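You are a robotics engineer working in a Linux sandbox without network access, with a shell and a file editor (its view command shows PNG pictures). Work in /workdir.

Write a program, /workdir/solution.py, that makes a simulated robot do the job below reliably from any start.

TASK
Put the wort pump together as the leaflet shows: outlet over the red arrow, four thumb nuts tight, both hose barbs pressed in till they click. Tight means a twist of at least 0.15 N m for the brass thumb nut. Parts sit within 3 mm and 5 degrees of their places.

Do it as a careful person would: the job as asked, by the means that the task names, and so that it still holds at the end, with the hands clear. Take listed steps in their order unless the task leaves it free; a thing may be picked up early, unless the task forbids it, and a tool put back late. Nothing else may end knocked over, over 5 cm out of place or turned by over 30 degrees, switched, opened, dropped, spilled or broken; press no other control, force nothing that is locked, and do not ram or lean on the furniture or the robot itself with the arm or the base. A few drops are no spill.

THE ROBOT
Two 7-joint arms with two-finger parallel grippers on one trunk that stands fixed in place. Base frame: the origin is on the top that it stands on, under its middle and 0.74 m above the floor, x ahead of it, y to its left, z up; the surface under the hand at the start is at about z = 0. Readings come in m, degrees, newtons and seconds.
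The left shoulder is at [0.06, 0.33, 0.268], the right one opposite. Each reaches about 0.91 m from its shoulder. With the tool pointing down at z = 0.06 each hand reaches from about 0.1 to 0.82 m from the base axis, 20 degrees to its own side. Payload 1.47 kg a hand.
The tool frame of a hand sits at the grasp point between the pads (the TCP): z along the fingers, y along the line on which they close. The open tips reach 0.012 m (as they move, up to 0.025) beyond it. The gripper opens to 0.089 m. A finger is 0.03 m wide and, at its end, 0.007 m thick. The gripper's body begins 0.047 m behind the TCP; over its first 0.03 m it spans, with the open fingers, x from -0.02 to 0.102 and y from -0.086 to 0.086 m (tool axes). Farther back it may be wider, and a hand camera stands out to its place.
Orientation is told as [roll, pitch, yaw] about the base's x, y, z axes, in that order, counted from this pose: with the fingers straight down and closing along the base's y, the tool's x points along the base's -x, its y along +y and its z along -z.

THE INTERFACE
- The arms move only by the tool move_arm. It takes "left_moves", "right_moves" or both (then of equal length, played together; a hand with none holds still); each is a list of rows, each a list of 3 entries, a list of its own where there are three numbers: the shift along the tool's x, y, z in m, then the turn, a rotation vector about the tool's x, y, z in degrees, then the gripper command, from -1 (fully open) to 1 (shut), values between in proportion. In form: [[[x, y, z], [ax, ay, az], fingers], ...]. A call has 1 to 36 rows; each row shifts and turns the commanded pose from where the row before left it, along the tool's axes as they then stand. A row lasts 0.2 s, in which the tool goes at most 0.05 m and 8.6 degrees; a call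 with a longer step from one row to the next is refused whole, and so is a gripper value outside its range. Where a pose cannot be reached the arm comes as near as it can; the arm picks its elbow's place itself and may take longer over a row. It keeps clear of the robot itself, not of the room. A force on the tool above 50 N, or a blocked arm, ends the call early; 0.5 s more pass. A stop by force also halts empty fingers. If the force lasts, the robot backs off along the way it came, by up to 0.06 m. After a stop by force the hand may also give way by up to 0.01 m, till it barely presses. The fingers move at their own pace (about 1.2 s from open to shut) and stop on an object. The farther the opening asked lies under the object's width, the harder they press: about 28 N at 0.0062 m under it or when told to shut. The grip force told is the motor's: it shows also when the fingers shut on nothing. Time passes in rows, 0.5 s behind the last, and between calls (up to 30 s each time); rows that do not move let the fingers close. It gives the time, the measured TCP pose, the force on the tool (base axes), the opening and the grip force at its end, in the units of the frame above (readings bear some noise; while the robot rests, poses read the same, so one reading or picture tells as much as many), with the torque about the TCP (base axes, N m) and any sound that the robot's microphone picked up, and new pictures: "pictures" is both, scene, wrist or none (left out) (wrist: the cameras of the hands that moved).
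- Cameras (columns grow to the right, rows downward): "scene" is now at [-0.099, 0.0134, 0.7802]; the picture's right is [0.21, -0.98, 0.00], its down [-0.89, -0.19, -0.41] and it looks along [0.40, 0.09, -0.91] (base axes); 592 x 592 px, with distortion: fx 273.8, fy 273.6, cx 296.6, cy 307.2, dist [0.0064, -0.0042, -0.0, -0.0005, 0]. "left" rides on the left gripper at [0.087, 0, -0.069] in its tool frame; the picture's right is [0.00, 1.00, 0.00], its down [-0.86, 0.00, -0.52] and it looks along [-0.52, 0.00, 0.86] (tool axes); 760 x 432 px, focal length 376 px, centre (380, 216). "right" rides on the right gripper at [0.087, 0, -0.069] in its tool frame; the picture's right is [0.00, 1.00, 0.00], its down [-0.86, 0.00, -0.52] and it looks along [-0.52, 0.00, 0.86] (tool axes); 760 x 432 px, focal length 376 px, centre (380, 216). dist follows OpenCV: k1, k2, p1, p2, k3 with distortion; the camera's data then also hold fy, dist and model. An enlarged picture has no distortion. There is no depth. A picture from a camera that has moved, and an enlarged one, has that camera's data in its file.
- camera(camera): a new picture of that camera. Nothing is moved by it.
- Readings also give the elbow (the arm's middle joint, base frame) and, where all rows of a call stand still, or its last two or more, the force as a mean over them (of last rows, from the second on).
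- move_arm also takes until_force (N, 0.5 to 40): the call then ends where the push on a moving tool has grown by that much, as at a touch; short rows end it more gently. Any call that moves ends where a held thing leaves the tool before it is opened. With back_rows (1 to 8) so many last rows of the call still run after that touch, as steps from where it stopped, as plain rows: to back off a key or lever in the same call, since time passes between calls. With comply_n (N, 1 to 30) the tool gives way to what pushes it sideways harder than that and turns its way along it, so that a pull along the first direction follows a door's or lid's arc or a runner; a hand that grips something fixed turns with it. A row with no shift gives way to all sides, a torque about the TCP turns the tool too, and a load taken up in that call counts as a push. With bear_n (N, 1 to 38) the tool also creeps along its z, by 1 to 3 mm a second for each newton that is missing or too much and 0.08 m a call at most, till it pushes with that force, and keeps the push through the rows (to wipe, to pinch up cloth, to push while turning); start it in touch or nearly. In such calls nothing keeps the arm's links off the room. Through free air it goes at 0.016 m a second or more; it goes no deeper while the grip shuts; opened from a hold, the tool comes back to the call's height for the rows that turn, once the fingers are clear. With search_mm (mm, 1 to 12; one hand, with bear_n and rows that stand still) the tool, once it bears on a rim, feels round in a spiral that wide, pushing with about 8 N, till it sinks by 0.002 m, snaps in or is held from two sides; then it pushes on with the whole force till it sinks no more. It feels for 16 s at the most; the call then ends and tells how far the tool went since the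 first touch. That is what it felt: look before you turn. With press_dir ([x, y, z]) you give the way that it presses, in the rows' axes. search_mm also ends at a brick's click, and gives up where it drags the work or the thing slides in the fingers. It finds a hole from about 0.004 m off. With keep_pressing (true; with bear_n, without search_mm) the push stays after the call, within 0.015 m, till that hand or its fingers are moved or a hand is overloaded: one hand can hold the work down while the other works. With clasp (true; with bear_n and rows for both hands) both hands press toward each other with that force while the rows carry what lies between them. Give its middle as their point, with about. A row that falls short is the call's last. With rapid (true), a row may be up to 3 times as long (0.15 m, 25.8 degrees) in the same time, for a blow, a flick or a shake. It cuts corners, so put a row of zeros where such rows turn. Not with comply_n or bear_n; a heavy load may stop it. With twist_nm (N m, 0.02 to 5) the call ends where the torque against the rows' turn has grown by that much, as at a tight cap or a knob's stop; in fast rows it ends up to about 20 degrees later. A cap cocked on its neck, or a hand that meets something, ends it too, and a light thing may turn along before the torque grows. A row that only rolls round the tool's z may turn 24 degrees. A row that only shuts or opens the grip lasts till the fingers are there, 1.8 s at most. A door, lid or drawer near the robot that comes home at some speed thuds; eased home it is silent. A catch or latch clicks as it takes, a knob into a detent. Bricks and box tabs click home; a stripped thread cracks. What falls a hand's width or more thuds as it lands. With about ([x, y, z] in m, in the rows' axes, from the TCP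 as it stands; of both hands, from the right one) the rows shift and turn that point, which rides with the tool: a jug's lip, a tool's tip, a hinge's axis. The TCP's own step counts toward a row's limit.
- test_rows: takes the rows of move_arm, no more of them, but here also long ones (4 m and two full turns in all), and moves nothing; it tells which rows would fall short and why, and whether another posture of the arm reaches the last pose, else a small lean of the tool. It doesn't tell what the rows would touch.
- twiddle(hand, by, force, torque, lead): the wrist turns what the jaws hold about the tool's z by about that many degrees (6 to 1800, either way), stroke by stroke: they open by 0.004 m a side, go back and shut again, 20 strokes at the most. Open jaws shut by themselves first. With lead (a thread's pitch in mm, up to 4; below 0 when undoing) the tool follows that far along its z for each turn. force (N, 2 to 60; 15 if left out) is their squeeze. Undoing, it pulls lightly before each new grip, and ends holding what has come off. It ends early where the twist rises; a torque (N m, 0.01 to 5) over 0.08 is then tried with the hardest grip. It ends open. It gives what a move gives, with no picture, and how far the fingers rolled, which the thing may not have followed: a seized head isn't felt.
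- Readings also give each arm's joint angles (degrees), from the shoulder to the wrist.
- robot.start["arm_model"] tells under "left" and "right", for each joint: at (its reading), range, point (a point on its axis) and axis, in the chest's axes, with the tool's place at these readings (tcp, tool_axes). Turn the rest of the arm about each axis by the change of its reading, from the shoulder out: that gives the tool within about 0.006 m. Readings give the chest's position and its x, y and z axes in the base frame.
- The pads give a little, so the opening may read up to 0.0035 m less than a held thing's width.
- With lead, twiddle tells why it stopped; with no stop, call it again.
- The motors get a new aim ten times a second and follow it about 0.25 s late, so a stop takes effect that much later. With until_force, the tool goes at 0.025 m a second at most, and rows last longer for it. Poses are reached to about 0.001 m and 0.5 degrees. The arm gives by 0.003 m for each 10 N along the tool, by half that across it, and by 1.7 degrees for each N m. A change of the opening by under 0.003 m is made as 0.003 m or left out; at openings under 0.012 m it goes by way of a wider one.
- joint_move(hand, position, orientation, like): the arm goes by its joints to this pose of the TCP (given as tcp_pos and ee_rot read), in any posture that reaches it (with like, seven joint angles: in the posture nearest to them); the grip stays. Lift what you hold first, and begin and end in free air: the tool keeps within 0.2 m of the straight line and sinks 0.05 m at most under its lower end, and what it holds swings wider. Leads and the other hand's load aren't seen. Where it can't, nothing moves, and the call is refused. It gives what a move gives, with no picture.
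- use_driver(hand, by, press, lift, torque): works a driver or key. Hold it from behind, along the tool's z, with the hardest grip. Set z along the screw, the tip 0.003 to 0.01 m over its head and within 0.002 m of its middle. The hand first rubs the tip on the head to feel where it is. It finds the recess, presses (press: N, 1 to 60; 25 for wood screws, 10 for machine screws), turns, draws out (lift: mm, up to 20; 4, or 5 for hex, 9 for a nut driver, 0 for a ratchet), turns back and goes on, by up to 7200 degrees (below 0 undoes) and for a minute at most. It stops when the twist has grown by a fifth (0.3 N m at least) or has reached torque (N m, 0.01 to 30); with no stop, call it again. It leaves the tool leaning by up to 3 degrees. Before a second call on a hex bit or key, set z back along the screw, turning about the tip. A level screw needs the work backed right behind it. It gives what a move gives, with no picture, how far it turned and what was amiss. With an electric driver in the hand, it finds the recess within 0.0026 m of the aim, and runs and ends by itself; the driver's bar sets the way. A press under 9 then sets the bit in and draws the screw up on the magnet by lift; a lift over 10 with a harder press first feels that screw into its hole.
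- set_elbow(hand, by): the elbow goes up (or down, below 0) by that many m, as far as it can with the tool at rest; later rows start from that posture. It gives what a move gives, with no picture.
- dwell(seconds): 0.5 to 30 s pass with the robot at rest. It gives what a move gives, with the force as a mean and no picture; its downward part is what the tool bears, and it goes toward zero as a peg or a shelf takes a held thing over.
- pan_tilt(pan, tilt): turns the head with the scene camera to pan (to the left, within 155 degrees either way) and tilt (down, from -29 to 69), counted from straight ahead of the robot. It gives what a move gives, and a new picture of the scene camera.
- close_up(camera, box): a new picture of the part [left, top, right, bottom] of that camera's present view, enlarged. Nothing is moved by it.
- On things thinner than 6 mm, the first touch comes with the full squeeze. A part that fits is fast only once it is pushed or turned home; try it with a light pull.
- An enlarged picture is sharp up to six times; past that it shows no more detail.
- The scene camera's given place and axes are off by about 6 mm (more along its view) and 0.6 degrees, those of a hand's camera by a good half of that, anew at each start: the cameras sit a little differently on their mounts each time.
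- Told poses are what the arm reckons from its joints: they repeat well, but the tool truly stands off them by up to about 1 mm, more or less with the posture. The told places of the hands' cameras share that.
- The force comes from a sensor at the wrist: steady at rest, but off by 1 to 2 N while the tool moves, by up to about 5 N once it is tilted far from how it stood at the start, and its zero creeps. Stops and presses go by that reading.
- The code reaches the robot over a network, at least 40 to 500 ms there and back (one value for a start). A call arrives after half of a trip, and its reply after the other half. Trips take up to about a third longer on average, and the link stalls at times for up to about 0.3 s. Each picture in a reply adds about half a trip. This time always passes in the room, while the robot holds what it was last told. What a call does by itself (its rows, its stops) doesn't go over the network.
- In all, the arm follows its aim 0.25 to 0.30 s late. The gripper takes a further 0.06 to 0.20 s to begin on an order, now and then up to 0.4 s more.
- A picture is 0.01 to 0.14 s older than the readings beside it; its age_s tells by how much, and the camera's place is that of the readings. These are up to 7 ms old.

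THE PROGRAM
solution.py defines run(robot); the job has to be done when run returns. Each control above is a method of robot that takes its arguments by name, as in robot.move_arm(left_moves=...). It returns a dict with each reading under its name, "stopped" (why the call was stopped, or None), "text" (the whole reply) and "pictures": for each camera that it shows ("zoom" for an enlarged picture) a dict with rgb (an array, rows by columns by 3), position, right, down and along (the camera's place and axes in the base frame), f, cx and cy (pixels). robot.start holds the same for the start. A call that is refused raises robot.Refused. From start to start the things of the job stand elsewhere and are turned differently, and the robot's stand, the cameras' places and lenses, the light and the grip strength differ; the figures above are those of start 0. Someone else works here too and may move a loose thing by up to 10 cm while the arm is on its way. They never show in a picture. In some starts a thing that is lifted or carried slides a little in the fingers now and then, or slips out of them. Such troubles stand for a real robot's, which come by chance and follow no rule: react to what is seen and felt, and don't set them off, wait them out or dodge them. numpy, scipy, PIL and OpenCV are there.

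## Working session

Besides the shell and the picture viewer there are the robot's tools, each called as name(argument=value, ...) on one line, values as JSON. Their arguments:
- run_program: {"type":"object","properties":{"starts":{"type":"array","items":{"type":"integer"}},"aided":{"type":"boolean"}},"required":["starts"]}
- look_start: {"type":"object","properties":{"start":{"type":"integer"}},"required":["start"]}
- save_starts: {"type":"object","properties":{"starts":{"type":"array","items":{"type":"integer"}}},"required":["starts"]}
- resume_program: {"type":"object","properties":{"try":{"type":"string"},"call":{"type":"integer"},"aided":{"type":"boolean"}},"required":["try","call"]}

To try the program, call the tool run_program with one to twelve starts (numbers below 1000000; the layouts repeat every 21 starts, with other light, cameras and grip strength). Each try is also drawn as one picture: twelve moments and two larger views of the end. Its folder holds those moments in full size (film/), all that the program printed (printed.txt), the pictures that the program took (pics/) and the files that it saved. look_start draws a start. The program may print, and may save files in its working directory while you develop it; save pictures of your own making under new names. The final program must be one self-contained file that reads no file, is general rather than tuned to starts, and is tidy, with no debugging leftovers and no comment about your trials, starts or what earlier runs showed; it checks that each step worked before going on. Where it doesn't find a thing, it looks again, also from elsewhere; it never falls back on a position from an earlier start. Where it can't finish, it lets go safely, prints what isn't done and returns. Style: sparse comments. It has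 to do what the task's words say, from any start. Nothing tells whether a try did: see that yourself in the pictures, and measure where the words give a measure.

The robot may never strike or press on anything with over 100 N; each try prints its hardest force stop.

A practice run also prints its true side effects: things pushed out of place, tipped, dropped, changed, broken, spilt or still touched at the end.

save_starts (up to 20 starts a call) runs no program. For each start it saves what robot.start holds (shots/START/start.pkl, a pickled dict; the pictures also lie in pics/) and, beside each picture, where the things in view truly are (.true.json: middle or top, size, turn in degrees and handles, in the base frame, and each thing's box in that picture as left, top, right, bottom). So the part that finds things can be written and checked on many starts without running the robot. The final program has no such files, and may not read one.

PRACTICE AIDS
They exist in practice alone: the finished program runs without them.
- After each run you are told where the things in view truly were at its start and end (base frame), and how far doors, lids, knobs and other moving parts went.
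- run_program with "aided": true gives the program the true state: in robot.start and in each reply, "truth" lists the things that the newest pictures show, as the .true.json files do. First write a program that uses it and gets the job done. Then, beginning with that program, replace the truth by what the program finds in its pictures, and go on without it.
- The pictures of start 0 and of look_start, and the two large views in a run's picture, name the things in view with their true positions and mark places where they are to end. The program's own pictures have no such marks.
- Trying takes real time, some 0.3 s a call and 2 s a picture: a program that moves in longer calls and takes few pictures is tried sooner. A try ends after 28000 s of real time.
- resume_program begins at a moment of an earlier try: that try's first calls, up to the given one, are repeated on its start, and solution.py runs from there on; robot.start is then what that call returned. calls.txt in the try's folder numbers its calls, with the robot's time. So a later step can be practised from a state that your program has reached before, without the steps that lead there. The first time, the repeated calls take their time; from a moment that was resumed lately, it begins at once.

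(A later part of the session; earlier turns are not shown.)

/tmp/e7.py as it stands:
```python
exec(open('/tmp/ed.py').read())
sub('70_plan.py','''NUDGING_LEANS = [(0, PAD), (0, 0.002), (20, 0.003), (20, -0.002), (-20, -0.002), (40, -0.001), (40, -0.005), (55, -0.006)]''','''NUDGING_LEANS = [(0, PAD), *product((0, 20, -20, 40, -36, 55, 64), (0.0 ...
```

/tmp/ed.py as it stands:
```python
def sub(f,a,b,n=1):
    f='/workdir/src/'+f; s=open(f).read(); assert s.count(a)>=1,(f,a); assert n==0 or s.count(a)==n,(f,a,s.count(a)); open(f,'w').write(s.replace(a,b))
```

```bash
cd /workdir && cat src/40_vision.py src/45_detect.py
```

```text
# ---------------------------------------------------------------- pictures

BENCH_GREEN = np.array([-0.21, -0.22], np.float32)


class View:
    """A picture with its camera, and the things that are known to stand in its way."""

    def __init__(self, picture, mount=np.eye(4), blockers=()):
        self.blockers = list(blockers)
        self.rgb = np.ascontiguousarray(picture["rgb"][..., :3])
        u, _, vt = np.linalg.svd(np.stack([picture[k] for k in ("right", "down", "along")], 1))
        self.T = frame(u @ vt, picture["position"]) @ mount
        self.eye = self.T[:3, 3]
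        self.f = float(picture["f"])
        self.centre = np.array([picture["cx"], picture["cy"]], float) - 0.5
        self.size = np.array(self.rgb.shape[1::-1])
        self.smooth = cv2.GaussianBlur(np.log(self.rgb.astype(np.float32) + 25), (0, 0), 0.9)
        self.grain = float(np.median(np.linalg.norm(np.diff(self.smooth[::4], axis=1), axis=2)))
        self.fields = {}

    def behind(self, solids):
        """The same view with more things in the way."""
        view = copy.copy(self)
        view.blockers = self.blockers + list(solids)
        return view

    def project(self, points):
        q = (np.asarray(points) - self.eye) @ self.T[:3, :3]
        return self.centre + self.f * q[..., :2] / np.maximum(q[..., 2:], 1e-3)

    def rays(self, pixels):
        q = (np.asarray(pixels, float) - self.centre) / self.f
        return unit(np.concatenate([q, np.ones_like(q[..., :1])], -1) @ self.T[:3, :3].T)

    def hit(self, pixels, z):
        """Where the rays through these pixels meet the level plane at height z."""
        rays = self.rays(pixels)
        return self.eye + rays * (z - self.eye[2]) / np.minimum(rays[..., 2:], -1e-3)

    def contains(self, pixels, border=3):
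        return ((pixels >= border) & (pixels < self.size - 1 - border)).all(-1)

    def scale(self, point):
        """Pixels per metre at this point."""
        return self.f / max((point - self.eye) @ self.T[:3, 2], 0.02)

    def shows(self, points, border=3):
        return self.contains(self.project(points), border) & ~hidden(self.blockers, self.eye, points)

    def outline(self, shape, T):
        """A shape's edge points that show, their pixels and normals, and what share of its edges they are."""
        points, tangents = shape.edges(apply(inverse(T), self.eye))
        shown = self.shows(apply(T, points))
        points, tangents = points[shown], tangents[shown]
        pixels = self.project(apply(T, points))
        along = unit(self.project(apply(T, points + 1e-4 * tangents)) - pixels)
        return points, pixels, along[:, ::-1] * (1, -1), float(shown.mean())

    def nearest_edges(self, pixels, normals, radius):
        """The likeliest edge along each normal, with a weight from 0 to 1."""
        t = np.arange(-radius - 1, radius + 1.01, 0.5)
        grid = (pixels[:, None] + t[:, None] * normals[:, None]).astype(np.float32)
        strip = cv2.remap(self.smooth, grid[..., 0], grid[..., 1], cv2.INTER_CUBIC, borderMode=cv2.BORDER_REPLICATE)
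        slope = np.linalg.norm(strip[:, 2:] - strip[:, :-2], axis=2)
        before, middle, after, t = slope[:, :-2], slope[:, 1:-1], slope[:, 2:], t[2:-2]
        peaks = (middle >= before) & (middle >= after)
        best = np.arange(len(pixels)), np.argmax(peaks * np.sqrt(middle) * np.exp(-(t / radius) ** 2), 1)
        a, b, c = before[best], middle[best], after[best]
        offset = t[best[1]] + 0.25 * np.clip((a - c) / (a - 2 * b + c - 1e-9), -2, 2)
        weight = np.clip((b - 1.5 * self.grain - 0.008) / 0.05, 0, 1) * peaks[best] * self.contains(pixels)
        return pixels + offset[:, None] * normals, weight

    def field(self, step):
        """Edge strength times the doubled edge angle, as complex numbers, at one pixel for each step."""
        if step not in self.fields:
            small = cv2.resize(self.smooth, None, fx=1 / step, fy=1 / step, interpolation=cv2.INTER_AREA)
            gradient = cv2.Sobel(small, -1, 1, 0, scale=1 / 8) + 1j * cv2.Sobel(small, -1, 0, 1, scale=1 / 8)
            doubled = (gradient ** 2).sum(2)
            doubled /= np.abs(doubled) + (0.035 + 1.5 * self.grain) ** 2
            self.fields[step] = doubled.astype(np.complex64)
        return self.fields[step]


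def align(view, shape, T, reach, plane=UP):
    """Slide the shape by up to reach within a plane to where its edges match best: (match, frame)."""
    middle = apply(T, shape.middle)
    scale = view.scale(middle)
    step = int(np.clip(round(scale * max(shape.radius / 40, 0.0005)), 1, 8))
    _, pixels, normals, shown = view.outline(shape, T)
    if len(pixels) < 15 or shown < 0.15:
        return 0.0, T
    r = int(reach * scale / step) + 1
    field = np.pad(view.field(step), r + 1)
    cells = np.round((pixels + 0.5) / step - 0.5).astype(int) + 1
    total = np.zeros((2 * r + 1, 2 * r + 1), np.complex64)
    for (u, v), n in zip(cells, ((normals @ (1, -1j)) ** 2).astype(np.complex64)):
        total += n * field[v:v + 2 * r + 1, u:u + 2 * r + 1]
    v, u = np.unravel_index(np.argmax(total.real), total.shape)
    ray = view.rays(view.project(middle) + step * np.array([u - r, v - r]))
    moved = view.eye + ray * ((middle - view.eye) @ plane) / (ray @ plane)
    return float(total.real[v, u] / len(cells) * np.sqrt(shown)), shifted(T, moved - middle)


def adjust(shape, views, place, spread, radii, start=0):
    """Parameters x, of the given spread, for which the frames place(x) lay the shape on the views' edges.

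    Also gives the share of the shape's edges that were found."""
    spread = np.asarray(spread, float)
    free = np.flatnonzero(spread)
    x, share = np.zeros(len(spread)) + start, 0.0
    slack = max(1.1, 0.00033 * views[0].scale(place(x)[0][:3, 3]))
    for radius in np.maximum(radii, 1.8 * slack):
        matches = []
        for view, T in zip(views, place(x)):
            points, pixels, normals, _ = view.outline(shape, T)
            if len(points) < 12:
                return x, 0.0
            matches.append((points, normals, *view.nearest_edges(pixels, normals, radius)))
        weight = np.concatenate([m[3] for m in matches])

        def misses(y):
            return np.concatenate([((view.project(apply(T, points)) - hits) * normals).sum(1)
                                   for view, T, (points, normals, hits, _) in zip(views, place(y), matches)])

        miss = misses(x)
        J = np.stack([(misses(x + 0.01 * spread * (np.arange(len(x)) == i)) - miss) * 100 for i in free], 1)
        step = np.zeros(len(free))
        for softness in (2, 1.4, 1, 1):
            w = weight / (1 + ((miss + J @ step) / (softness * max(0.6, radius / 4))) ** 2) / 4
            step = np.linalg.solve(J.T @ (w[:, None] * J) + np.eye(len(free)),
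                                   -J.T @ (w * miss) - x[free] / spread[free])
        x[free] += step * spread[free]
        share = float(np.mean(weight * (np.abs(miss + J @ step) < slack)))
    return x, share


def nudged(T, x, axes=np.eye(3), pivot=(0, 0, 0)):
    """The frame shifted by x[:3] and turned by x[3:] degrees about its pivot, both along the given axes."""
    R = Rotation.from_rotvec(np.radians(axes @ x[3:6])).as_matrix()
    about = apply(T, pivot)
    return frame(R @ T[:3, :3], about + R @ (T[:3, 3] - about) + axes @ x[:3])


def fit(view, shape, T, spread, axes=np.eye(3), reach=0.0015):
    """Refine a frame on one view: (share of edges found, frame)."""
    pivot = shape.middle
    first = max(3.0, reach * view.scale(T[:3, 3]))
    radii = [first, first] + [max(2.5, first / k) for k in (1.6, 2.5, 4)] + [2]
    x, share = adjust(shape, [view], lambda y: [nudged(T, y, axes, pivot)], spread, radii)
    return share, nudged(T, x, axes, pivot)


def chroma(rgb):
    """Red and blue against green, as logarithms, with the camera's colour cast taken out by the bench's green."""
    logs = np.log(cv2.GaussianBlur(rgb.astype(np.float32), (0, 0), 1.0) + 6)
    colour = logs[..., ::2] - logs[..., 1:2]
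    sample, bench = colour[::4, ::4].reshape(-1, 2), BENCH_GREEN
    for window in (0.15, 0.1, 0.07):
        near = sample[np.linalg.norm(sample - bench, axis=1) < window]
        if len(near) > 200:
            bench = np.median(near, 0)
    return colour - bench + BENCH_GREEN


def greenness(rgb):
    colour = chroma(rgb)
    return (colour.sum(2) < 0.6 * BENCH_GREEN.sum()) & (colour.max(2) < -0.06)


def from_above(views, cell=0.005, extent=1.2):
    """Table points on a grid, and for each whether a view shows green there (1), something else (0) or nothing."""
    ticks = np.arange(-extent, extent, cell)
    grid = np.stack([*np.meshgrid(ticks, ticks, indexing="ij"), np.zeros((len(ticks),) * 2)], -1)
    green = np.full(grid.shape[:2], np.nan)
    for view in views:
        pixels = view.project(grid)
        inside = view.contains(pixels)
        u, v = np.round(pixels[inside]).astype(int).T
        green[inside] = np.fmax(green[inside], greenness(view.rgb)[v, u])
    return grid, green


def find_bench(view):
    """The bench's frame: origin in the middle of its edge at the wall, x toward the wall."""
    grid, green = from_above([view])
    mask = cv2.morphologyEx((green == 1).astype(np.uint8), cv2.MORPH_OPEN, np.ones((4, 4), np.uint8))
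    _, labels, stats, centres = cv2.connectedComponentsWithStats(mask)
    main = 1 + np.argmax(stats[1:, 4])
    keep = [i for i in range(1, len(stats))
            if stats[i, 4] > 40 and np.linalg.norm(centres[i] - centres[main]) < 150]
    points = grid[np.isin(labels, keep)][::3]
    best = None
    for yaw in np.arange(-90, 90, 0.5):
        local = points @ yawed(yaw)
        low, high = np.percentile(local[:, :2], (0.1, 99.9), axis=0)
        cost = np.maximum(high - low - BENCH, 0).sum() * 3 + (high - low).sum()
        if best is None or cost < best[0]:
            best = cost, frame(yawed(yaw), yawed(yaw) @ (high[0], (low[1] + high[1]) / 2, 0))
    return best[1]


def find_leaflet(view, bench):
    """The leaflet's frame: origin in the middle of its foot, z up along its face, x into it."""
    green = cv2.GaussianBlur(greenness(view.rgb).astype(np.float32), (0, 0), 0.8)
    half, lean = LEAFLET_WIDTH / 2, turn((0, 1, 0), LEAFLET_LEAN)
    along, up = np.linspace(-half, half, 40), np.linspace(0.01, 0.14, 10)
    rim = np.vstack([np.c_[0 * along, along, 0 * along], np.c_[0 * up, 0 * up + half, up],
                     np.c_[0 * up, 0 * up - half, up]])
    outward = np.repeat([(0, 0, -1), (0, 1, 0), (0, -1, 0)], (40, 10, 10), 0) * 0.007
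    offsets = np.stack(np.meshgrid(np.arange(-0.36, -0.1, 0.005), np.arange(-0.4, 0.4, 0.005), [0.0]), -1)
    offsets = apply(bench, offsets.reshape(-1, 3))
    best = None
    for yaw in np.arange(-16, 17, 2):
        R = bench[:3, :3] @ yawed(yaw) @ lean
        score = 0
        for sign in (1, -1):
            pixels = view.project(offsets[:, None] + (rim + sign * outward) @ R.T).astype(np.float32)
            score = score + sign * cv2.remap(green, pixels[..., 0], pixels[..., 1], cv2.INTER_LINEAR).sum(1)
        if best is None or score.max() > best[0]:
            best = score.max(), frame(R, offsets[np.argmax(score)])
    return best[1]


# ---------------------------------------------------------------- finding parts

ON_SIDE, UPSIDE_DOWN = turn((0, 1, 0), 90), turn((0, 1, 0), 180)
BOARD_TOP = 0.028

# kind: colour, least share of that colour, least edge match, height in the parts board, radius on which it lies
LOOKS = {
    "motor": ("blue", 0.1, 0.28, None, None),
    "board": ("wood", 0.5, 0.3, None, None),
    "housing": ("dark", 0.4, 0.35, None, None),
    "cover": ("white", 0.4, 0.42, None, None),
    "impeller": ("orange", 0.45, 0.35, None, None),
    "seal": ("red", 0.12, 0.45, 0.036, None),
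    "red barb": ("red", 0.6, 0.2, None, 0.011),
    "blue barb": ("blue", 0.6, 0.2, None, 0.011),
    "nut": ("yellow", 0.25, 0.5, None, 0.0112),
    "washer": ("green", 0.35, 0.55, 0.036, None),
    "sleeve": ("white", 0.3, 0.5, None, 0.007),
    "shaft": ("white", 0.12, 0.25, 0.004, 0.004),
}


def colour_masks(view):
    """For each colour, masks of the pixels that have it, the strictest first."""
    red, blue = np.moveaxis(chroma(view.rgb), 2, 0)
    green = greenness(view.rgb)
    light = view.smooth[..., 1] - np.median(view.smooth[..., 1][green] if green.any() else view.smooth[..., 1])
    plain = (np.abs(red) < 0.13) & (np.abs(blue) < 0.22) & ~green
    yellow = (red > -0.14) & (red + blue < -0.42) & (blue < -0.45)
    glare = (view.rgb[..., :2].min(2) > 215) & (blue < red - 0.02)
    depth = cv2.GaussianBlur(red + blue, (0, 0), 1.2)
    window = 2 * int(np.clip(0.008 * view.scale(view.hit(view.size / 2, 0)), 3, 60)) + 1
    usual = cv2.medianBlur(np.clip(128 + 128 * depth[::4, ::4], 0, 255).astype(np.uint8), window) / 128 - 1
    return {
        "blue": [(blue - red > 0.4) & (blue > 0.12)],
        "red": [(red > 0.45) & (red + blue > 0.25)],
        "orange": [(red > r) & (blue < b) & (red + blue < 0.15) for r, b in ((0.25, -0.42), (0.12, -0.22))],
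        "yellow": [yellow, yellow | glare | (red > -0.05) & (red + blue < -0.25)],
        "wood": [(red > 0.06) & (red < 0.4) & (blue < -0.12) & (blue > -0.6)],
        "green": [green & (depth < cv2.resize(usual, tuple(view.size)) - 0.08)],
        "white": [plain & (light > -0.45), plain & (light > 0.1)],
        "dark": [~green & (np.abs(red) < 0.25) & (np.abs(blue) < 0.25) & (light < -0.3)],
    }


def silhouette(view, solids):
    mask = np.zeros(view.rgb.shape[:2], np.uint8)
    for solid in solids:
        cv2.fillConvexPoly(mask, cv2.convexHull(np.round(view.project(solid.corners())).astype(np.int32)), 1)
    return mask > 0


def resting_poses(kind, on_board, fallen):
    """How a part may rest: (axes, height of its origin, range of yaws that look different)."""
    shape, (stowed, side) = SHAPES[kind], LOOKS[kind][3:]
    floor = BOARD_TOP if on_board else 0.0
    upright = (np.eye(3), floor, min(shape.symmetry, 180 if kind in ("motor", "board") else 360))
    lying = [(ON_SIDE, floor + side, 180 if kind in ("sleeve", "shaft") else 360)] if side else []
    if stowed:
        poses = [(np.eye(3), stowed, 0)] if on_board else []
        return poses + (lying or [upright]) if fallen else poses
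    if on_board and not fallen:
        return []
    if "barb" in kind:
        return lying + [upright] * fallen
    if fallen and kind in ("nut", "impeller", "cover"):
        lying.append((UPSIDE_DOWN, floor + shape.height, shape.symmetry))
    return [upright] + lying * fallen


def yaw_spread(shape, T):
    """The spread of a fit in which a part stays on what it rests on."""
    turns = shape.symmetry or abs(T[2, 2]) < 0.9
    return 0.003, 0.003, 0, 0, 0, 4.0 if turns else 0


def overlap(view, part, mask):
    """How well a part's silhouette and the mask around it cover each other, from 0 to 1."""
    extent = max(np.linalg.norm(solid.corners() - part.middle, axis=1).max() for solid in part.solids())
    ticks = np.linspace(-1.2, 1.2, 60) * extent * view.scale(part.middle)
    pixels = view.project(part.middle) + np.stack(np.meshgrid(ticks, ticks), -1).reshape(-1, 2)
    u, v = np.round(pixels[view.shows(view.hit(pixels, part.middle[2]))]).astype(int).T
    patches = cv2.morphologyEx(mask.astype(np.uint8), cv2.MORPH_CLOSE, np.ones((5, 5), np.uint8))
    contours = cv2.findContours(patches, cv2.RETR_EXTERNAL, cv2.CHAIN_APPROX_SIMPLE)[0]
    patch, inside = cv2.drawContours(patches, contours, -1, 1, -1)[v, u] > 0, silhouette(view, part.solids())[v, u]
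    return (patch & inside).sum() / max((patch | inside).sum(), 1)


def distinct(trials, count):
    """The best of the (match, frame) trials, leaving out those that are turned much like a better one."""
    kept = []
    for match, T in sorted(trials, key=lambda trial: -trial[0]):
        if len(kept) < count and all(angle_between(T, other) > 14 for _, other in kept):
            kept.append((match, T))
    return kept


def match_at(view, kind, mask, pixel, poses):
    """The part, in one of the poses, that best matches the edges and the mask near this pixel; or None."""
    shape, trials, options = SHAPES[kind], [], []
    least_share, least_match = LOOKS[kind][1:3]
    for R, z, yaws in poses:
        middle = (R @ shape.middle)[2]
        at = view.hit(pixel, z + (0.01 if kind == "motor" else middle)) * (1, 1, 0) + UP * (z + middle)
        trials += [align(view, shape, posed(kind, yawed(yaw) @ R, at), 0.9 * max(shape.radius, shape.height / 2))
                   for yaw in np.arange(0, max(yaws, 1), 6 if shape.radius > 0.03 else 12)]
    for match, T in distinct(trials, 6):
        if match < 0.5 * least_match:
            break
        part = Part(kind, fit(view, shape, T, yaw_spread(shape, T), reach=0.05 * shape.radius + 0.001)[1])
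        match, shown = align(view, shape, part.T, 0)[0], view.outline(shape, part.T)[3]
        inside = silhouette(view, part.solids())
        around = grown(inside, 0.25 * shape.radius * view.scale(part.middle) + 2) & ~grown(inside, 1)
        if match < least_match or shown < 0.25 or not inside.any() or not around.any():
            continue
        share, spill = mask[inside].mean(), mask[around].mean()
        part.score = match * min(1.0, (share - spill) / (1.5 * least_share))
        if share > max(least_share * shown, 1.7 * spill):
            options.append(part)
    return max(options, key=lambda part: part.score * overlap(view, part, mask) ** 2, default=None)


def on_bench(bench, point):
    x, y, _ = apply(inverse(bench), point)
    return -BENCH[0] - 0.01 < x < 0.01 and abs(y) < BENCH[1] / 2 + 0.01


def grown(mask, pixels):
    return cv2.dilate(mask.astype(np.uint8), np.ones((2 * int(pixels) + 1,) * 2, np.uint8)) > 0


def blobs_of(view, mask, radius, least=0.15):
    """The middles of the patches in a mask that could be a part of this radius."""
    mask = cv2.morphologyEx(mask.astype(np.uint8), cv2.MORPH_CLOSE, np.ones((3, 3), np.uint8))
    _, _, stats, centres = cv2.connectedComponentsWithStats(mask)
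    return [centres[i] for i in 1 + np.argsort(-stats[1:, 4])[:60]
            if least < stats[i, 4] / (view.scale(view.hit(centres[i], 0.02)) * radius) ** 2 < 16]


def detect(view, kinds, bench, known=(), fallen=()):
    """The parts of these kinds that show in a view, the best matches first. Fallen kinds may lie otherwise."""
    masks, candidates, found = colour_masks(view), [], []
    board = next((p for p in known if p.kind == "board"), None)
    taken = silhouette(view, [s for p in known if p is not board for s in p.solids()])
    free = ~grown(taken, 0.003 * view.scale(view.hit(view.size / 2, 0)))
    view = view.behind(s for p in known for s in p.solids())
    for kind, mask in [(k, m & free) for k in kinds for m in masks[LOOKS[k][0]]]:
        for pixel in blobs_of(view, mask, SHAPES[kind].radius):
            spot = view.hit(pixel, 0.035)
            done = any(p.kind == kind and inside[tuple(pixel[::-1].astype(int))] for p, inside in candidates)
            if done or not on_bench(bench, spot) or not view.shows(spot[None])[0]:
                continue
            on_board = board is not None and board.solids()[0].distance(spot * (1, 1, 0)) < 0.001
            part = match_at(view, kind, mask, pixel, resting_poses(kind, on_board, kind in fallen))
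            if part:
                candidates.append((part, silhouette(view, part.solids())))
    for part, inside in sorted(candidates, key=lambda candidate: -candidate[0].score):
        if not any((inside & other).sum() > 0.5 * min(inside.sum(), other.sum()) for _, other in found):
            found.append((part, inside))
    return [part for part, _ in found]


def traces_of(view, kind, bench, known):
    """Places, on the bench or on the known parts, that have the colour and about the size of a part of this kind."""
    colour, radius, places = LOOKS[kind][0], SHAPES[kind].radius, []
    alike = silhouette(view, [s for part in known if LOOKS[part.kind][0] == colour for s in part.solids(0.003)])
    mask = colour_masks(view)[colour][0] & ~grown(alike, 0.003 * view.scale(view.hit(view.size / 2, 0)))
    supports = [s for part in known for s in part.solids()] + [TABLE]
    for pixel in blobs_of(view, mask, radius, 0.5):
        line = np.array([view.hit(pixel, z) for z in np.arange(0.15, 0, -0.003)])
        place = line[np.argmax(gap_to_solids(line[:, None], np.zeros(1), supports) < 0.007)]
        label = colour == "red" and any(p.kind == "motor" and p.solids()[0].distance(place) < 0.009 for p in known)
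        if on_bench(bench, place) and view.shows(place[None])[0] and not label:
            places.append(place)
    return places


def meeting_point(views, pixels, near):
    across = [np.eye(3) - np.outer(ray, ray) for ray in (view.rays(pixel) for view, pixel in zip(views, pixels))]
    return np.linalg.solve(sum(across) + 1e-3 * np.eye(3), sum(A @ v.eye for A, v in zip(across, views)) + 1e-3 * near)


def attitudes(kind):
    """Axes in which a part may have come to rest on uneven ground."""
    symmetry = SHAPES[kind].symmetry
    for tilt in range(0, 46 if symmetry else 91 if kind in REVERSIBLE else 181, 15):
        for towards in np.linspace(0, 360, max(1, round(24 * np.sin(np.radians(tilt)))), endpoint=False):
            yield from (yawed(towards) @ turn((0, 1, 0), tilt) @ yawed(yaw) for yaw in range(0, symmetry or 1, 12))


def settled(kind, T):
    """The frame, with a round part's y axis level, and moved to a way of resting if it is near to one."""
    part, axis = Part(kind, T), T[:3, 2]
    if not part.shape.symmetry:
        axis = -axis if kind in REVERSIBLE and axis[2] < 0 else axis
        T = posed(kind, yawed(heading(axis)) @ turn((0, 1, 0), np.degrees(np.arccos(axis[2]))), part.middle)
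    for R, z, _ in resting_poses(kind, False, True) + resting_poses(kind, True, True):
        rest = posed(kind, yawed(heading(T[:3, 1]) - 90) @ R, part.middle)
        if angle_between(rest, T) < 6 and abs(rest[2, 3] - z) < 0.002:
            return shifted(rest, (z - rest[2, 3]) * UP)
    return T


def triangulate(views, kind, near):
    """The frame of a part that lies anyhow near a point, from views from several sides; or None."""
    shape, trials = SHAPES[kind], []
    size = max(shape.radius, shape.height / 2)
    reach = max(min(size, 0.012), 0.7 * size) + 0.003
    masks = [colour_masks(view)[LOOKS[kind][0]][0] for view in views]
    blobs = [min(blobs_of(view, mask, shape.radius, 0.5), default=None,
                 key=lambda pixel: np.linalg.norm(pixel - view.project(near))) for view, mask in zip(views, masks)]
    starts = [near]
    if sum(blob is not None for blob in blobs) > 1:
        starts.append(meeting_point(*zip(*[pair for pair in zip(views, blobs) if pair[1] is not None]), near))
    if np.linalg.norm(starts[-1] - near) < size:
        starts = starts[-1:]
    for start, R in [(start, R) for start in starts for R in attitudes(kind)]:
        slid = [align(view, shape, posed(kind, R, start), reach, view.T[:3, 2]) for view in views]
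        pixels = [view.project(apply(T, shape.middle)) for view, (_, T) in zip(views, slid)]
        trials.append((sum(match for match, _ in slid), posed(kind, R, meeting_point(views, pixels, start))))

    def refined(T):
        first, spread = 0.12 * size * views[0].scale(near) + 4, (0.004, 0.004, 0.004, 8, 8, 8)
        x, share = adjust(shape, views, lambda y: [nudged(T, y, pivot=shape.middle)] * len(views), spread,
                          [first, first, first / 1.5, first / 2.5, 2.5, 2])
        part = Part(kind, nudged(T, x, pivot=shape.middle))
        match = np.mean([align(view, shape, part.T, 0.0005)[0] for view in views])
        cover = np.mean([overlap(view, part, mask) for view, mask in zip(views, masks)])
        return match * (0.1 + cover) ** 2, match + 0.35 * cover, share, part

    _, likeness, share, part = max((refined(T) for _, T in distinct(trials, 12)), key=lambda option: option[0])
    dbg("located", kind, round(likeness, 2), round(share, 2), part.middle.round(4), round(part.tilt), round(heading(part.T[:3, 2])))
    for view in views: keep(view, shape, part.T, f"locate{views.index(view)}")
    return settled(kind, part.T) if likeness > 0.6 and share > 0.3 and part.bottom > -0.003 else None
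```

```bash
cd /workdir && cat build.py exp/off.py /tmp/cal.py /tmp/t3.py /tmp/loc.py /tmp/s.sh; sed -n 120,232p src/20_shapes.py
```

```text
"""python build.py EXP LAST SHORTS [state.pkl] -> development solution.py"""
import sys,glob,pickle,zlib,base64,re
src=''.join(open(f).read() for f in sorted(glob.glob('/workdir/src/[1-9]*.py')))
src=src.split('\ndef run(robot):')[0]
state=None
if len(sys.argv)>4:
    f=sys.argv[4]; call=int(re.search(r'call(\d+)',f).group(1)); state=base64.b64encode(zlib.compress(pickle.dumps((pickle.load(open(f,'rb')),call)))).decode(); print('resume at call',call)
out=src+open('/workdir/exp/dev.py').read()+f'\nLAST={sys.argv[2]}\nSHORTS={sys.argv[3]}\nSTATE={state!r}\n'+open(f'/workdir/exp/{sys.argv[1]}.py').read()
compile(out,'solution.py','exec'); open('/workdir/solution.py','w').write(out)
exec(open('/workdir/exp/lib.py').read())
def dbg(*a): pass
def keep(*a): pass
SHORT=False
def world(run,step,call=None):
    """Job restored from a snapshot, with the readings of a call"""
    f=glob.glob(f'/workdir/runs/{run}/state_{step:02d}_*.pkl')[0]; d=pickle.load(open(f,'rb'))
    L=pickle.load(open(f'/workdir/runs/{run}/log.pkl','rb')); n=call or int(f.split('call')[1][:-4])
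    st=d.pop('start'); g=Job.__new__(Job); g.robot=None; g.state=L['log'][n-1]['state']; g.hands=[]
    for hd in d.pop('hands'):
        h=Hand.__new__(Hand); h.__dict__.update(hd); h.arm=Arm(st['arm_model'][h.name],np.array(st['chest position'])); h.load=h.hold=None; g.hands.append(h)
    g.parts=[]
    for e in d.pop('parts'):
        p=Part(e['kind'],e['T']); p.__dict__.update(e); g.parts.append(p)
    g.motor,g.board=[next(p for p in g.parts if p.kind==k) for k in('motor','board')]
    g.room=[]
    for e in d.pop('room'): s=Solid.__new__(Solid); s.__dict__.update(e); g.room.append(s)
    g.daring=0; g.clutter,g.dead_ends,g.fallen,g.astray=0.025,[],set(),{}
    g.steps=leaflet_steps(); d.pop('step'); g.__dict__.update(d); return g,L['log']
exec(open('/workdir/exp/off.py').read())
import re
def cal_cases(pattern):
    for f in sorted(glob.glob(f'/workdir/runs/{pattern}/out.txt')):
        run=f.split('/')[-2]; lines=open(f).read().split('\n'); last=None
        if not glob.glob(f'/workdir/runs/{run}/log.pkl'): continue
        for l in lines:
            m=re.match(r'   (\d+) close_up',l)
            if m: last=int(m.group(1))
            if l.startswith('calibrated'): yield run,last,l
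def cal_views(run,n):
    L=load(run)['log']; fits=[f for f in L[n-1]['fits'] if f['tag']=='pump'][:4]
    pe=[x for x in L[:n] if x.get('pics') and x['control']=='close_up'][-4:]; out=[]
    for x,f in zip(pe,fits):
        bl=[]
        for name,dd in f['blockers']:
            c=Solid if name=='Solid' else Balls; o=c.__new__(c); o.__dict__.update(dd); bl.append(o)
        out.append(view_of(x,False).behind(bl))
    return out,[f['T'] for f in fits]
exec(open('/tmp/cal.py').read())
stack=Stack([])
def match_pump(view,T0,heights):
    match,T=max((align(view,stack,level(T0,z),0.04) for z in heights),key=lambda t:t[0])
    share,T=fit(view,stack,T,(0.003,0.003,0.002,0.25,0.25,1.5),reach=0.002)
    return share,T
def solve(views,guesses,radii):
    base = level(np.mean(guesses, 0))
    def motor(x): return nudged(base, x[6:])
    def place(x): return [v.T @ inverse(nudged(np.eye(4), x[:6])) @ inverse(v.T) @ motor(x) for v in views]
    spread = np.array([0.004] * 3 + [0.4] * 3 + [0.01, 0.01, 0.0004, 0.05, 0.05, 2])
    corners = box((-0.05, -0.05, 0.01), (0.05, 0.05, 0.11)).corners()
    start = least_squares(lambda x: np.r_[np.concatenate([(apply(T, corners) - apply(G, corners)).ravel() / 0.001 for T, G in zip(place(x * spread), guesses)]), x], np.zeros(12)).x * spread
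    x, share = adjust(stack, views, place, spread, radii, start=start)
    return round(share,2),(x[:6]*[1000,1000,1000,1,1,1]).round(1)
seen=set()
for run,n,l in list(cal_cases('031*'))+list(cal_cases('030*'))+list(cal_cases('02[4-9]*')):
    if run in seen and n>60 and not run.startswith('031'): continue
    if n>60 and not run.startswith('031'): continue
    seen.add(run)
    try: views,G=cal_views(run,n)
    except Exception as e: continue
    if len(views)<4: continue
    T0=level(np.mean(G,0)); t=time.time()
    r=[match_pump(v,T0,np.arange(-0.012,0.0121,0.003)) for v in views]
    print(run[-3:],l[11:24],[round(s,2) for s,_ in r],solve(views,[T for _,T in r],(5,4,3,2.5,2,2)),round(time.time()-t,1),flush=True)
exec(open('/workdir/exp/off.py').read())
def dbg(*a): print(*a)
def views_at(run,n):
    L=load(run)['log']; fits=[f for f in L[n-1]['fits'] if f['tag'].startswith('locate')]
    pe=[x for x in L[:n] if x.get('pics') and x['control']=='close_up'][-len(fits):]; out=[]
    for x,f in zip(pe,fits):
        bl=[]
        for name,dd in f['blockers']:
            c=Solid if name=='Solid' else Balls; o=c.__new__(c); o.__dict__.update(dd); bl.append(o)
        out.append(view_of(x).behind(bl))
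    return out,fits[0]['T']
#!/bin/bash
# s.sh RUN from to [width]
sed -n $2,$3p /workdir/runs/$1/out.txt | sed 's/\(left\|right\) joints allow[^/]*//; s/the force on the tool changed by as much as was asked; the commanded pose now lies on the row.s line, as far along as the tool got/FORCE/; s/ t[0-9.]* r[0-9]* / /; s/, .box.: [^}]*//; s/.until_force.: /uf/' | python /workdir/tr.py | grep -v "close_up\|camera {" | cut -c1-${4:-190}
        points, tangents = [self.points], [self.tangents]
        for x, y, r0, z0, r1, z1 in self.cones:
            towards = eye[:2] * 1000 - (x, y)
            spread = np.arccos(min(1, r0 / max(np.linalg.norm(towards), 1e-6)))
            t = np.linspace(0.1, 0.9, max(2, int((z1 - z0) / self.spacing)))[:, None]
            for a in np.arctan2(towards[1], towards[0]) + np.array([spread, -spread]):
                p, q = (np.array([x + r * np.cos(a), y + r * np.sin(a), z]) for r, z in ((r0, z0), (r1, z1)))
                points.append((p + t * (q - p)) / 1000)
                tangents.append(np.tile(unit(q - p), (len(t), 1)))
        points, tangents = np.vstack(points), np.vstack(tangents)
        seen = ~hidden(self.solids, eye, points) & (np.abs((unit(points - eye) * tangents).sum(1)) < 0.93)
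        return points[seen], tangents[seen]


def hidden(solids, eye, points):
    result = np.zeros(len(points), bool)
    for solid in solids:
        result |= solid.hides(eye, points)
    return result


STUDS_MM = ((34, 34), (-34, -34), (34, -34), (-34, 34))


def build_shapes():
    motor = (Shape(131, 60, 360).slab(-75, 75, -60, 60, 0, 8).lathe((37, 8), (37, 78), bore=18.8, edges=False)
             .slab(-44, 44, -44, 44, 78, 88, bore=18.8).rings((18.8, 88)))
    for x, y in STUDS_MM:
        motor.lathe((3, 88), (3, 130), (2, 131), x=x, y=y)
    barb = Shape(45, 14).lathe((5.3, 0), (6.45, 1.1), (6.45, 12), (10, 12), (11, 13), (11, 23), (10, 24), (6.5, 24),
                               (5, 31), (6.5, 31), (5, 38), (6.5, 38), (4.9, 45))
    return {
        "motor": motor,
        "board": Shape(28, 110, 360).slab(-100, 100, -85, 85, 0, 28)
        .rings((7.5, 28), x=-70, y=55).rings((7.5, 28), y=55),
        "housing": Shape(50, 40, 360).lathe((18, 0), (18, 22), bore=14.5, edges=False)
        .slab(-44, 44, -44, 44, 22, 28, bore=14.5).bolt_holes((3.7, 28))
        .lathe((29, 28), (29, 40), (24.6, 40), (24.6, 46), bore=21.5).rings((21.5, 46))
        .slab(29, 52, -6.5, 6.5, 26, 39, edges=False).lathe((11, 24), (11, 49.7), x=62).rings((6.9, 49.8), x=62),
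        "shaft": Shape(48, 9).lathe((3.4, 0), (4, 0.6), (4, 47.4), (3.4, 48)),
        "washer": Shape(5, 11).lathe((10.5, 0), (11, 0.5), (11, 4.5), (10.5, 5))
        .rings((5.1, 5), (5.1, 0)),
        "impeller": Shape(23, 20).lathe((13, 0), (13, 13), (20, 13), (20, 15), (8, 15), (8, 23))
        .rings((4.6, 22.8), (4.6, 0.2)),
        "seal": Shape(6, 29).lathe((29, 0.4), (29, 5.6), bore=25).rings((25.2, 5.7)),
        "sleeve": Shape(18, 9).lathe((6.4, 0), (7, 0.6), (7, 17.4), (6.4, 18)).rings((4, 18), (4, 0)),
        "cover": Shape(28, 40, 90).slab(-44, 44, -44, 44, 0, 8).bolt_holes((3.7, 8))
        .lathe((12, 8), (12, 27.6)).rings((6.9, 27.7)),
        "nut": Shape(16, 11).lathe((8, 0), (8, 4), (10.3, 4), (11.2, 4.9), (11.2, 15.2), (10.3, 16))
        .rings((3.8, 16), (3.8, 0)),
        "red barb": barb,
        "blue barb": barb,
    }


SHAPES = build_shapes()
COUNTS = {"housing": 1, "shaft": 1, "washer": 2, "impeller": 1, "seal": 1, "sleeve": 4, "cover": 1, "nut": 4,
          "red barb": 1, "blue barb": 1}
REVERSIBLE = ("shaft", "washer", "seal", "sleeve")


class Part:
    """A part in its frame. One that may have fallen is doubtful till it has been located from several sides."""

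    def __init__(self, kind, T, score=0.0):
        self.kind, self.T, self.shape, self.score = kind, T, SHAPES[kind], score
        self.seat = None
        self.doubtful = self.located = False

    @property
    def middle(self):
        return apply(self.T, self.shape.middle)

    @property
    def tilt(self):
        return float(np.degrees(np.arccos(np.clip(self.T[2, 2], -1, 1))))

    @property
    def bottom(self):
        return min(solid.corners()[:, 2].min() for solid in self.solids())

    def solids(self, margin=0.0):
        return [solid.at(self.T, margin) for solid in self.shape.solids]

    def halo(self):
        """Points around the part's top, from which to tell how much of it would show."""
        a = np.radians(np.arange(0, 360, 30))
        top = max(solid.corners()[:, 2].max() for solid in self.solids())
        return np.c_[self.middle[:2] + self.shape.radius * np.c_[np.cos(a), np.sin(a)], 0 * a + top + 0.001]


def posed(kind, R, middle):
    return frame(R, middle - R @ SHAPES[kind].middle)


class Stack:
    """The motor with the parts on it, as one shape."""

    middle, radius = SHAPES["motor"].middle, SHAPES["motor"].radius

    def __init__(self, fitted):
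        self.members = [(SHAPES["motor"], np.eye(4))] + [(part.shape, part.seat) for part in fitted]

    def edges(self, eye):
        solids = [[s.at(seat) for s in shape.solids] for shape, seat in self.members]
        points, tangents = [], []
        for i, (shape, seat) in enumerate(self.members):
            p, t = shape.edges(apply(inverse(seat), eye))
            p, t = apply(seat, p), t @ seat[:3, :3].T
            seen = ~hidden([s for group in solids[:i] + solids[i + 1:] for s in group], eye, p)
            points.append(p[seen])
            tangents.append(t[seen])
        return np.vstack(points), np.vstack(tangents)
```

```bash
cd /workdir && grep -n "^pump\|^calibrated\|SETBACK" runs/033_start139/out.txt | head -40; cat exp/lib.py; cat exp/dev.py | head -70; cat exp/e7.py
```

```text
14:pump 0.57 0.72 [18.4 -6.4 -1. ] 0.28
15:pump 0.53 0.85 [16.9 -2.8 -1.3] 0.11
16:pump 0.48 0.25 [18.8 -7.9  7.8] 0.68
17:SETBACK the pump is not where it was 
31:pump 0.54 0.23 [ 30.9  -0.4 -13.7] 0.19
32:SETBACK the pump is not where it was 
46:pump 0.55 0.24 [ 29.5  -1.4 -11.5] 0.65
47:SETBACK the pump is not where it was 
61:pump 0.56 0.86 [11.7 -0.1  3.1] 0.36
62:pump 0.5 0.27 [22.3  0.1  5.4] 0.19
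63:SETBACK the pump is not where it was 
76:pump 0.57 0.75 [18.7 -5.3 -0.7] 0.32
77:pump 0.53 0.47 [17.3 -1.1 -4.5] 0.36
78:pump 0.41 0.84 [14.3 -4.5  0.4] 0.11
79:pump 0.52 0.75 [16.1 -7.5 -0.9] 0.43
80:calibrated left 0.82 [ 0.01  0.55 -0.99  0.53  0.04  0.02] [ 0.3476  0.031  -0.    ]
122:pump 0.27 0.78 [-0.   0.1  0.9] 0.2
132:pump 0.57 0.71 [ 0.9 -0.2 -0. ] 0.23
156:pump 0.6 0.68 [ 0.   0.7 -0.4] 0.43
164:pump 0.64 0.66 [ 0.1 -0.   0.1] 0.08
190:pump 0.6 0.63 [-1.   0.3  0.3] 0.12
200:pump 0.62 0.69 [ 2.1 -1.4 -0.2] 0.24
214:pump 0.65 0.72 [-4.7  5.6  0.5] 0.18
215:pump 0.7 0.75 [ 2.1  1.8 -0.5] 0.42
216:pump 0.71 0.74 [-1.5 -4.4  2.7] 0.51
217:pump 0.65 0.48 [-8.1 -6.2  3. ] 0.38
218:calibrated right 0.73 [-1.28  3.88  2.26  0.08 -0.5   0.08] [3.468e-01 3.080e-02 3.000e-04]
238:pump 0.62 0.71 [-0.4 -0.5  0.7] 0.29
248:pump 0.55 0.6 [ 1.   0.5 -0. ] 0.45
271:pump 0.49 0.57 [ 1.3 -0.  -1. ] 0.34
281:pump 0.57 0.53 [ 0.6 -0.2  1. ] 0.09
303:pump 0.6 0.53 [-1.   0.9 -0.9] 0.16
311:pump 0.69 0.52 [ 0.2 -0.1  0.6] 0.24
334:pump 0.54 0.7 [-0.1 -0.2 -0.5] 0.34
346:pump 0.61 0.56 [-0.4 -0.2 -0.1] 0.04
368:pump 0.65 0.49 [ 0.6  0.4 -0. ] 0.26
380:pump 0.64 0.51 [ 0.  -0.4  1.4] 0.39
404:pump 0.55 0.57 [-0.4  0.  -0.5] 0.26
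416:pump 0.54 0.51 [ 0.6 -0.6  0.4] 0.13
437:pump 0.67 0.5 [-0.6  0.9 -0.2] 0.24
import pickle,time,sys,glob,json,os
sys.path.insert(0,'/workdir')
from mont import mont
from PIL import Image
for _f in sorted(glob.glob('/workdir/src/[1-9]*.py')): exec(compile(open(_f).read(),_f,'exec'))
NAME={'pump motor':'motor','pump housing':'housing','thrust washer':'washer','impeller':'impeller','housing seal':'seal','pump cover':'cover','stud sleeve':'sleeve','brass thumb nut':'nut','blue hose barb':'blue barb','red hose barb':'red barb','ceramic shaft':'shaft'}
def load(run):
    L=pickle.load(open(f'/workdir/runs/{run}/log.pkl','rb'))
    for i,e in enumerate(L['log']):
        for k,p in e.get('pics',{}).items():
            p['file']=None
    files=sorted(f for f in glob.glob(f'/workdir/runs/{run}/pics/*.png') if not os.path.basename(f).startswith('000'))
    pics=[p for e in L['log'] for p in e.get('pics',{}).values()]
    assert len(pics)==len(files),(len(pics),len(files))
    for p,f in zip(pics,files): p['file']=f
    return L
def pic(e):
    p=dict(list(e['pics'].values())[0]); p['rgb']=np.array(Image.open(p['file']).convert('RGB')); return p
def view_of(e,mount=True):
    h=e['kw'].get('camera'); return View(pic(e),e['mounts'][h] if mount and h in HANDS else np.eye(4))
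def truth_frame(t):
    k=NAME.get(t['name']); c=np.array(t['centre'],float); R=yawed(t['yaw'])
    if k is None: return None,None
    if 'barb' in k and t['tilt']>45: R=R@turn((0,1,0),90)
    o=c-R@(0.0145 if k=='housing' else 0,0,SHAPES[k].height/2)
    return k,frame(R,o)
def draw(im,v,shape,T,col=(255,0,255),blockers=(),s=1):
    for u in v.outline(shape,T)[1]:
        u=(u+0.5)*s-0.5
        if 0<=u[0]<im.shape[1]-1 and 0<=u[1]<im.shape[0]-1: im[int(round(u[1])),int(round(u[0]))]=col

class FR:
    def __init__(s,st):
        s.start=dict(st); s.start.setdefault('pictures',{h:dict(f=376,rgb=np.zeros((432,760,3))) for h in HANDS})

import pickle as _pk, time as _tm, traceback as _tb
_LOG=[]; _OUT=open('out.txt','w'); _T0=_tm.time()
def dbg(*a): print(*a,file=_OUT,flush=True)
_call=Rig.call
CAP=7000
class Cap(BaseException): pass
def _logged(self,control,**kw):
    if _tm.time()-_T0>CAP: raise Cap()
    try: r=_call(self,control,**kw)
    except self.robot.Refused as e:
        dbg('   REFUSED',control,e); raise
    e=dict(control=control,kw=kw,text=r['text'],truth=r.get('truth'),state={k:v for k,v in self.state.items() if k not in('pictures','text','truth','arm_model')},mounts={h.name:h.mount.copy() for h in self.hands})
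    if r.get('pictures'): e['pics']={k:{a:b for a,b in p.items() if a!='rgb'} for k,p in r['pictures'].items()}
    _LOG.append(e)
    h=kw.get('hand') or ('left' if 'left_moves' in kw else 'right' if 'right_moves' in kw else None); s=self.state
    extra=' / '.join(l for l in r['text'].split('\n') if not l.startswith(('left_','right_','chest','head pan','clock','stops so far')))
    opts={k:v for k,v in kw.items() if not k.endswith('_moves') and k not in('hand','position','orientation','like')}
    if h and control!='test_rows': dbg(f'   {len(_LOG)} {control[:5]} {h[0]} t{s["clock"]} r{_tm.time()-_T0:.0f}',s[h+'_tcp_pos'],s[h+'_ee_rot'],'F',s[h+'_wrist_force'],'w',s[h+'_width'],s[h+'_finger_force'],opts or '',extra[:260])
    else: dbg(f'   {len(_LOG)} {control}',opts or '',extra[:200] if control=='test_rows' else '')
    return r
Rig.call=_logged
def _save(robot): _pk.dump(dict(log=_LOG,start={k:v for k,v in robot.start.items() if k!='pictures'}),open('log.pkl','wb')); dbg('real',round(_tm.time()-_T0),'cpu',round(_tm.process_time()))
import os as _os
_os.makedirs('ov',exist_ok=True)
def keep(view,shape,T,tag):
    im=view.rgb.copy()
    for u in view.outline(shape,T)[1]: im[int(round(u[1])),int(round(u[0]))]=(255,0,255)
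    cv2.imwrite(f'ov/{len(_LOG):03d}_{tag}.jpg',im[...,::-1],[1,92])
    _LOG[-1].setdefault('fits',[]).append(dict(tag=tag,T=T.copy(),blockers=[(type(b).__name__,dict(b.__dict__)) for b in view.blockers]))
def tell():
    t=next((e['truth'] for e in _LOG[::-1] if e['truth']),[]); m=[x for x in t if x['name']=='pump motor']
    dbg('TRUTH',[(x['name'].split()[-1],x['centre'],x['foot_top_z'],x['yaw'],x['tilt']) for x in t if x['foot_top_z'][1]>0.06])
def snapshot(g,i):
    def enc(p): return {k:v for k,v in p.__dict__.items() if k!='shape'}
    d={k:v for k,v in g.__dict__.items() if k not in('robot','state','hands','parts','motor','board','room','steps')}
    d['parts']=[enc(p) for p in g.parts]; d['room']=[dict(s.__dict__) for s in g.room]; d['step']=i
    d['hands']=[{k:v for k,v in h.__dict__.items() if k not in('arm','load','hold')} for h in g.hands]
    d['start']={k:_START[k] for k in('arm_model','chest position')}
    _pk.dump(d,open(f'state_{i:02d}_call{len(_LOG)+_BASE}.pkl','wb'))
_BASE=0; _START=None
def restore(robot,cls,blob):
    global _BASE,_START
    import base64,zlib
    d,_BASE=_pk.loads(zlib.decompress(base64.b64decode(blob))); _START=d.pop('start')
    g=cls.__new__(cls); g.robot,g.state=robot,robot.start; g.hands=[]
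    for hd in d.pop('hands'):
        h=Hand.__new__(Hand); h.__dict__.update(hd); h.arm=Arm(_START['arm_model'][h.name],np.array(_START['chest position'])); h.load=h.hold=None; g.hands.append(h)
    g.parts=[]
    for e in d.pop('parts'):
        p=Part(e['kind'],e['T']); p.__dict__.update(e); g.parts.append(p)
    g.motor,g.board=[next(p for p in g.parts if p.kind==k) for k in('motor','board')]
    g.room=[]
    for e in d.pop('room'): s=Solid.__new__(Solid); s.__dict__.update(e); g.room.append(s)
    g.steps=leaflet_steps(); g.daring=0; g.variety,g.random,g.stale,g.doubt=0,np.random.default_rng(0),False,0.012
    i=d.pop('step'); g.__dict__.update(d); return g,i
SHORT=False; TRIES=9
_seated=Job.seated
Job.seated=lambda self,step: None if SHORT else _seated(self,step)
def run(robot):
    global _START,SHORT
    i=-1
    try:
        if STATE: g,first=restore(robot,Job,STATE)
        else:
            _START=robot.start; g=Job(robot); g.persist(g.survey); first=0
            dbg([(p.kind,p.middle.round(3).tolist(),round(p.score,2)) for p in g.parts])
        for i,s in list(enumerate(g.steps))[first:LAST]:
            SHORT=i in SHORTS
            snapshot(g,i); dbg('=== step',i,s.kind,'real',round(_tm.time()-_T0)); g.do(s); tell()
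        if LAST==17 and not SHORTS:
            s=g.steps[11]; s.turned=0.0; dbg('=== retest')
            try: g.tighten(s)
            except Setback as why: dbg('RETEST',why)
        snapshot(g,LAST); g.stand_down()
    except (Exception,Cap): dbg(_tb.format_exc()); print('ERR at',i)
    try: dbg('mounts',[(h.mount[:3,3]*1000).round(2) for h in g.hands])
    except Exception: pass
    _save(robot)
```

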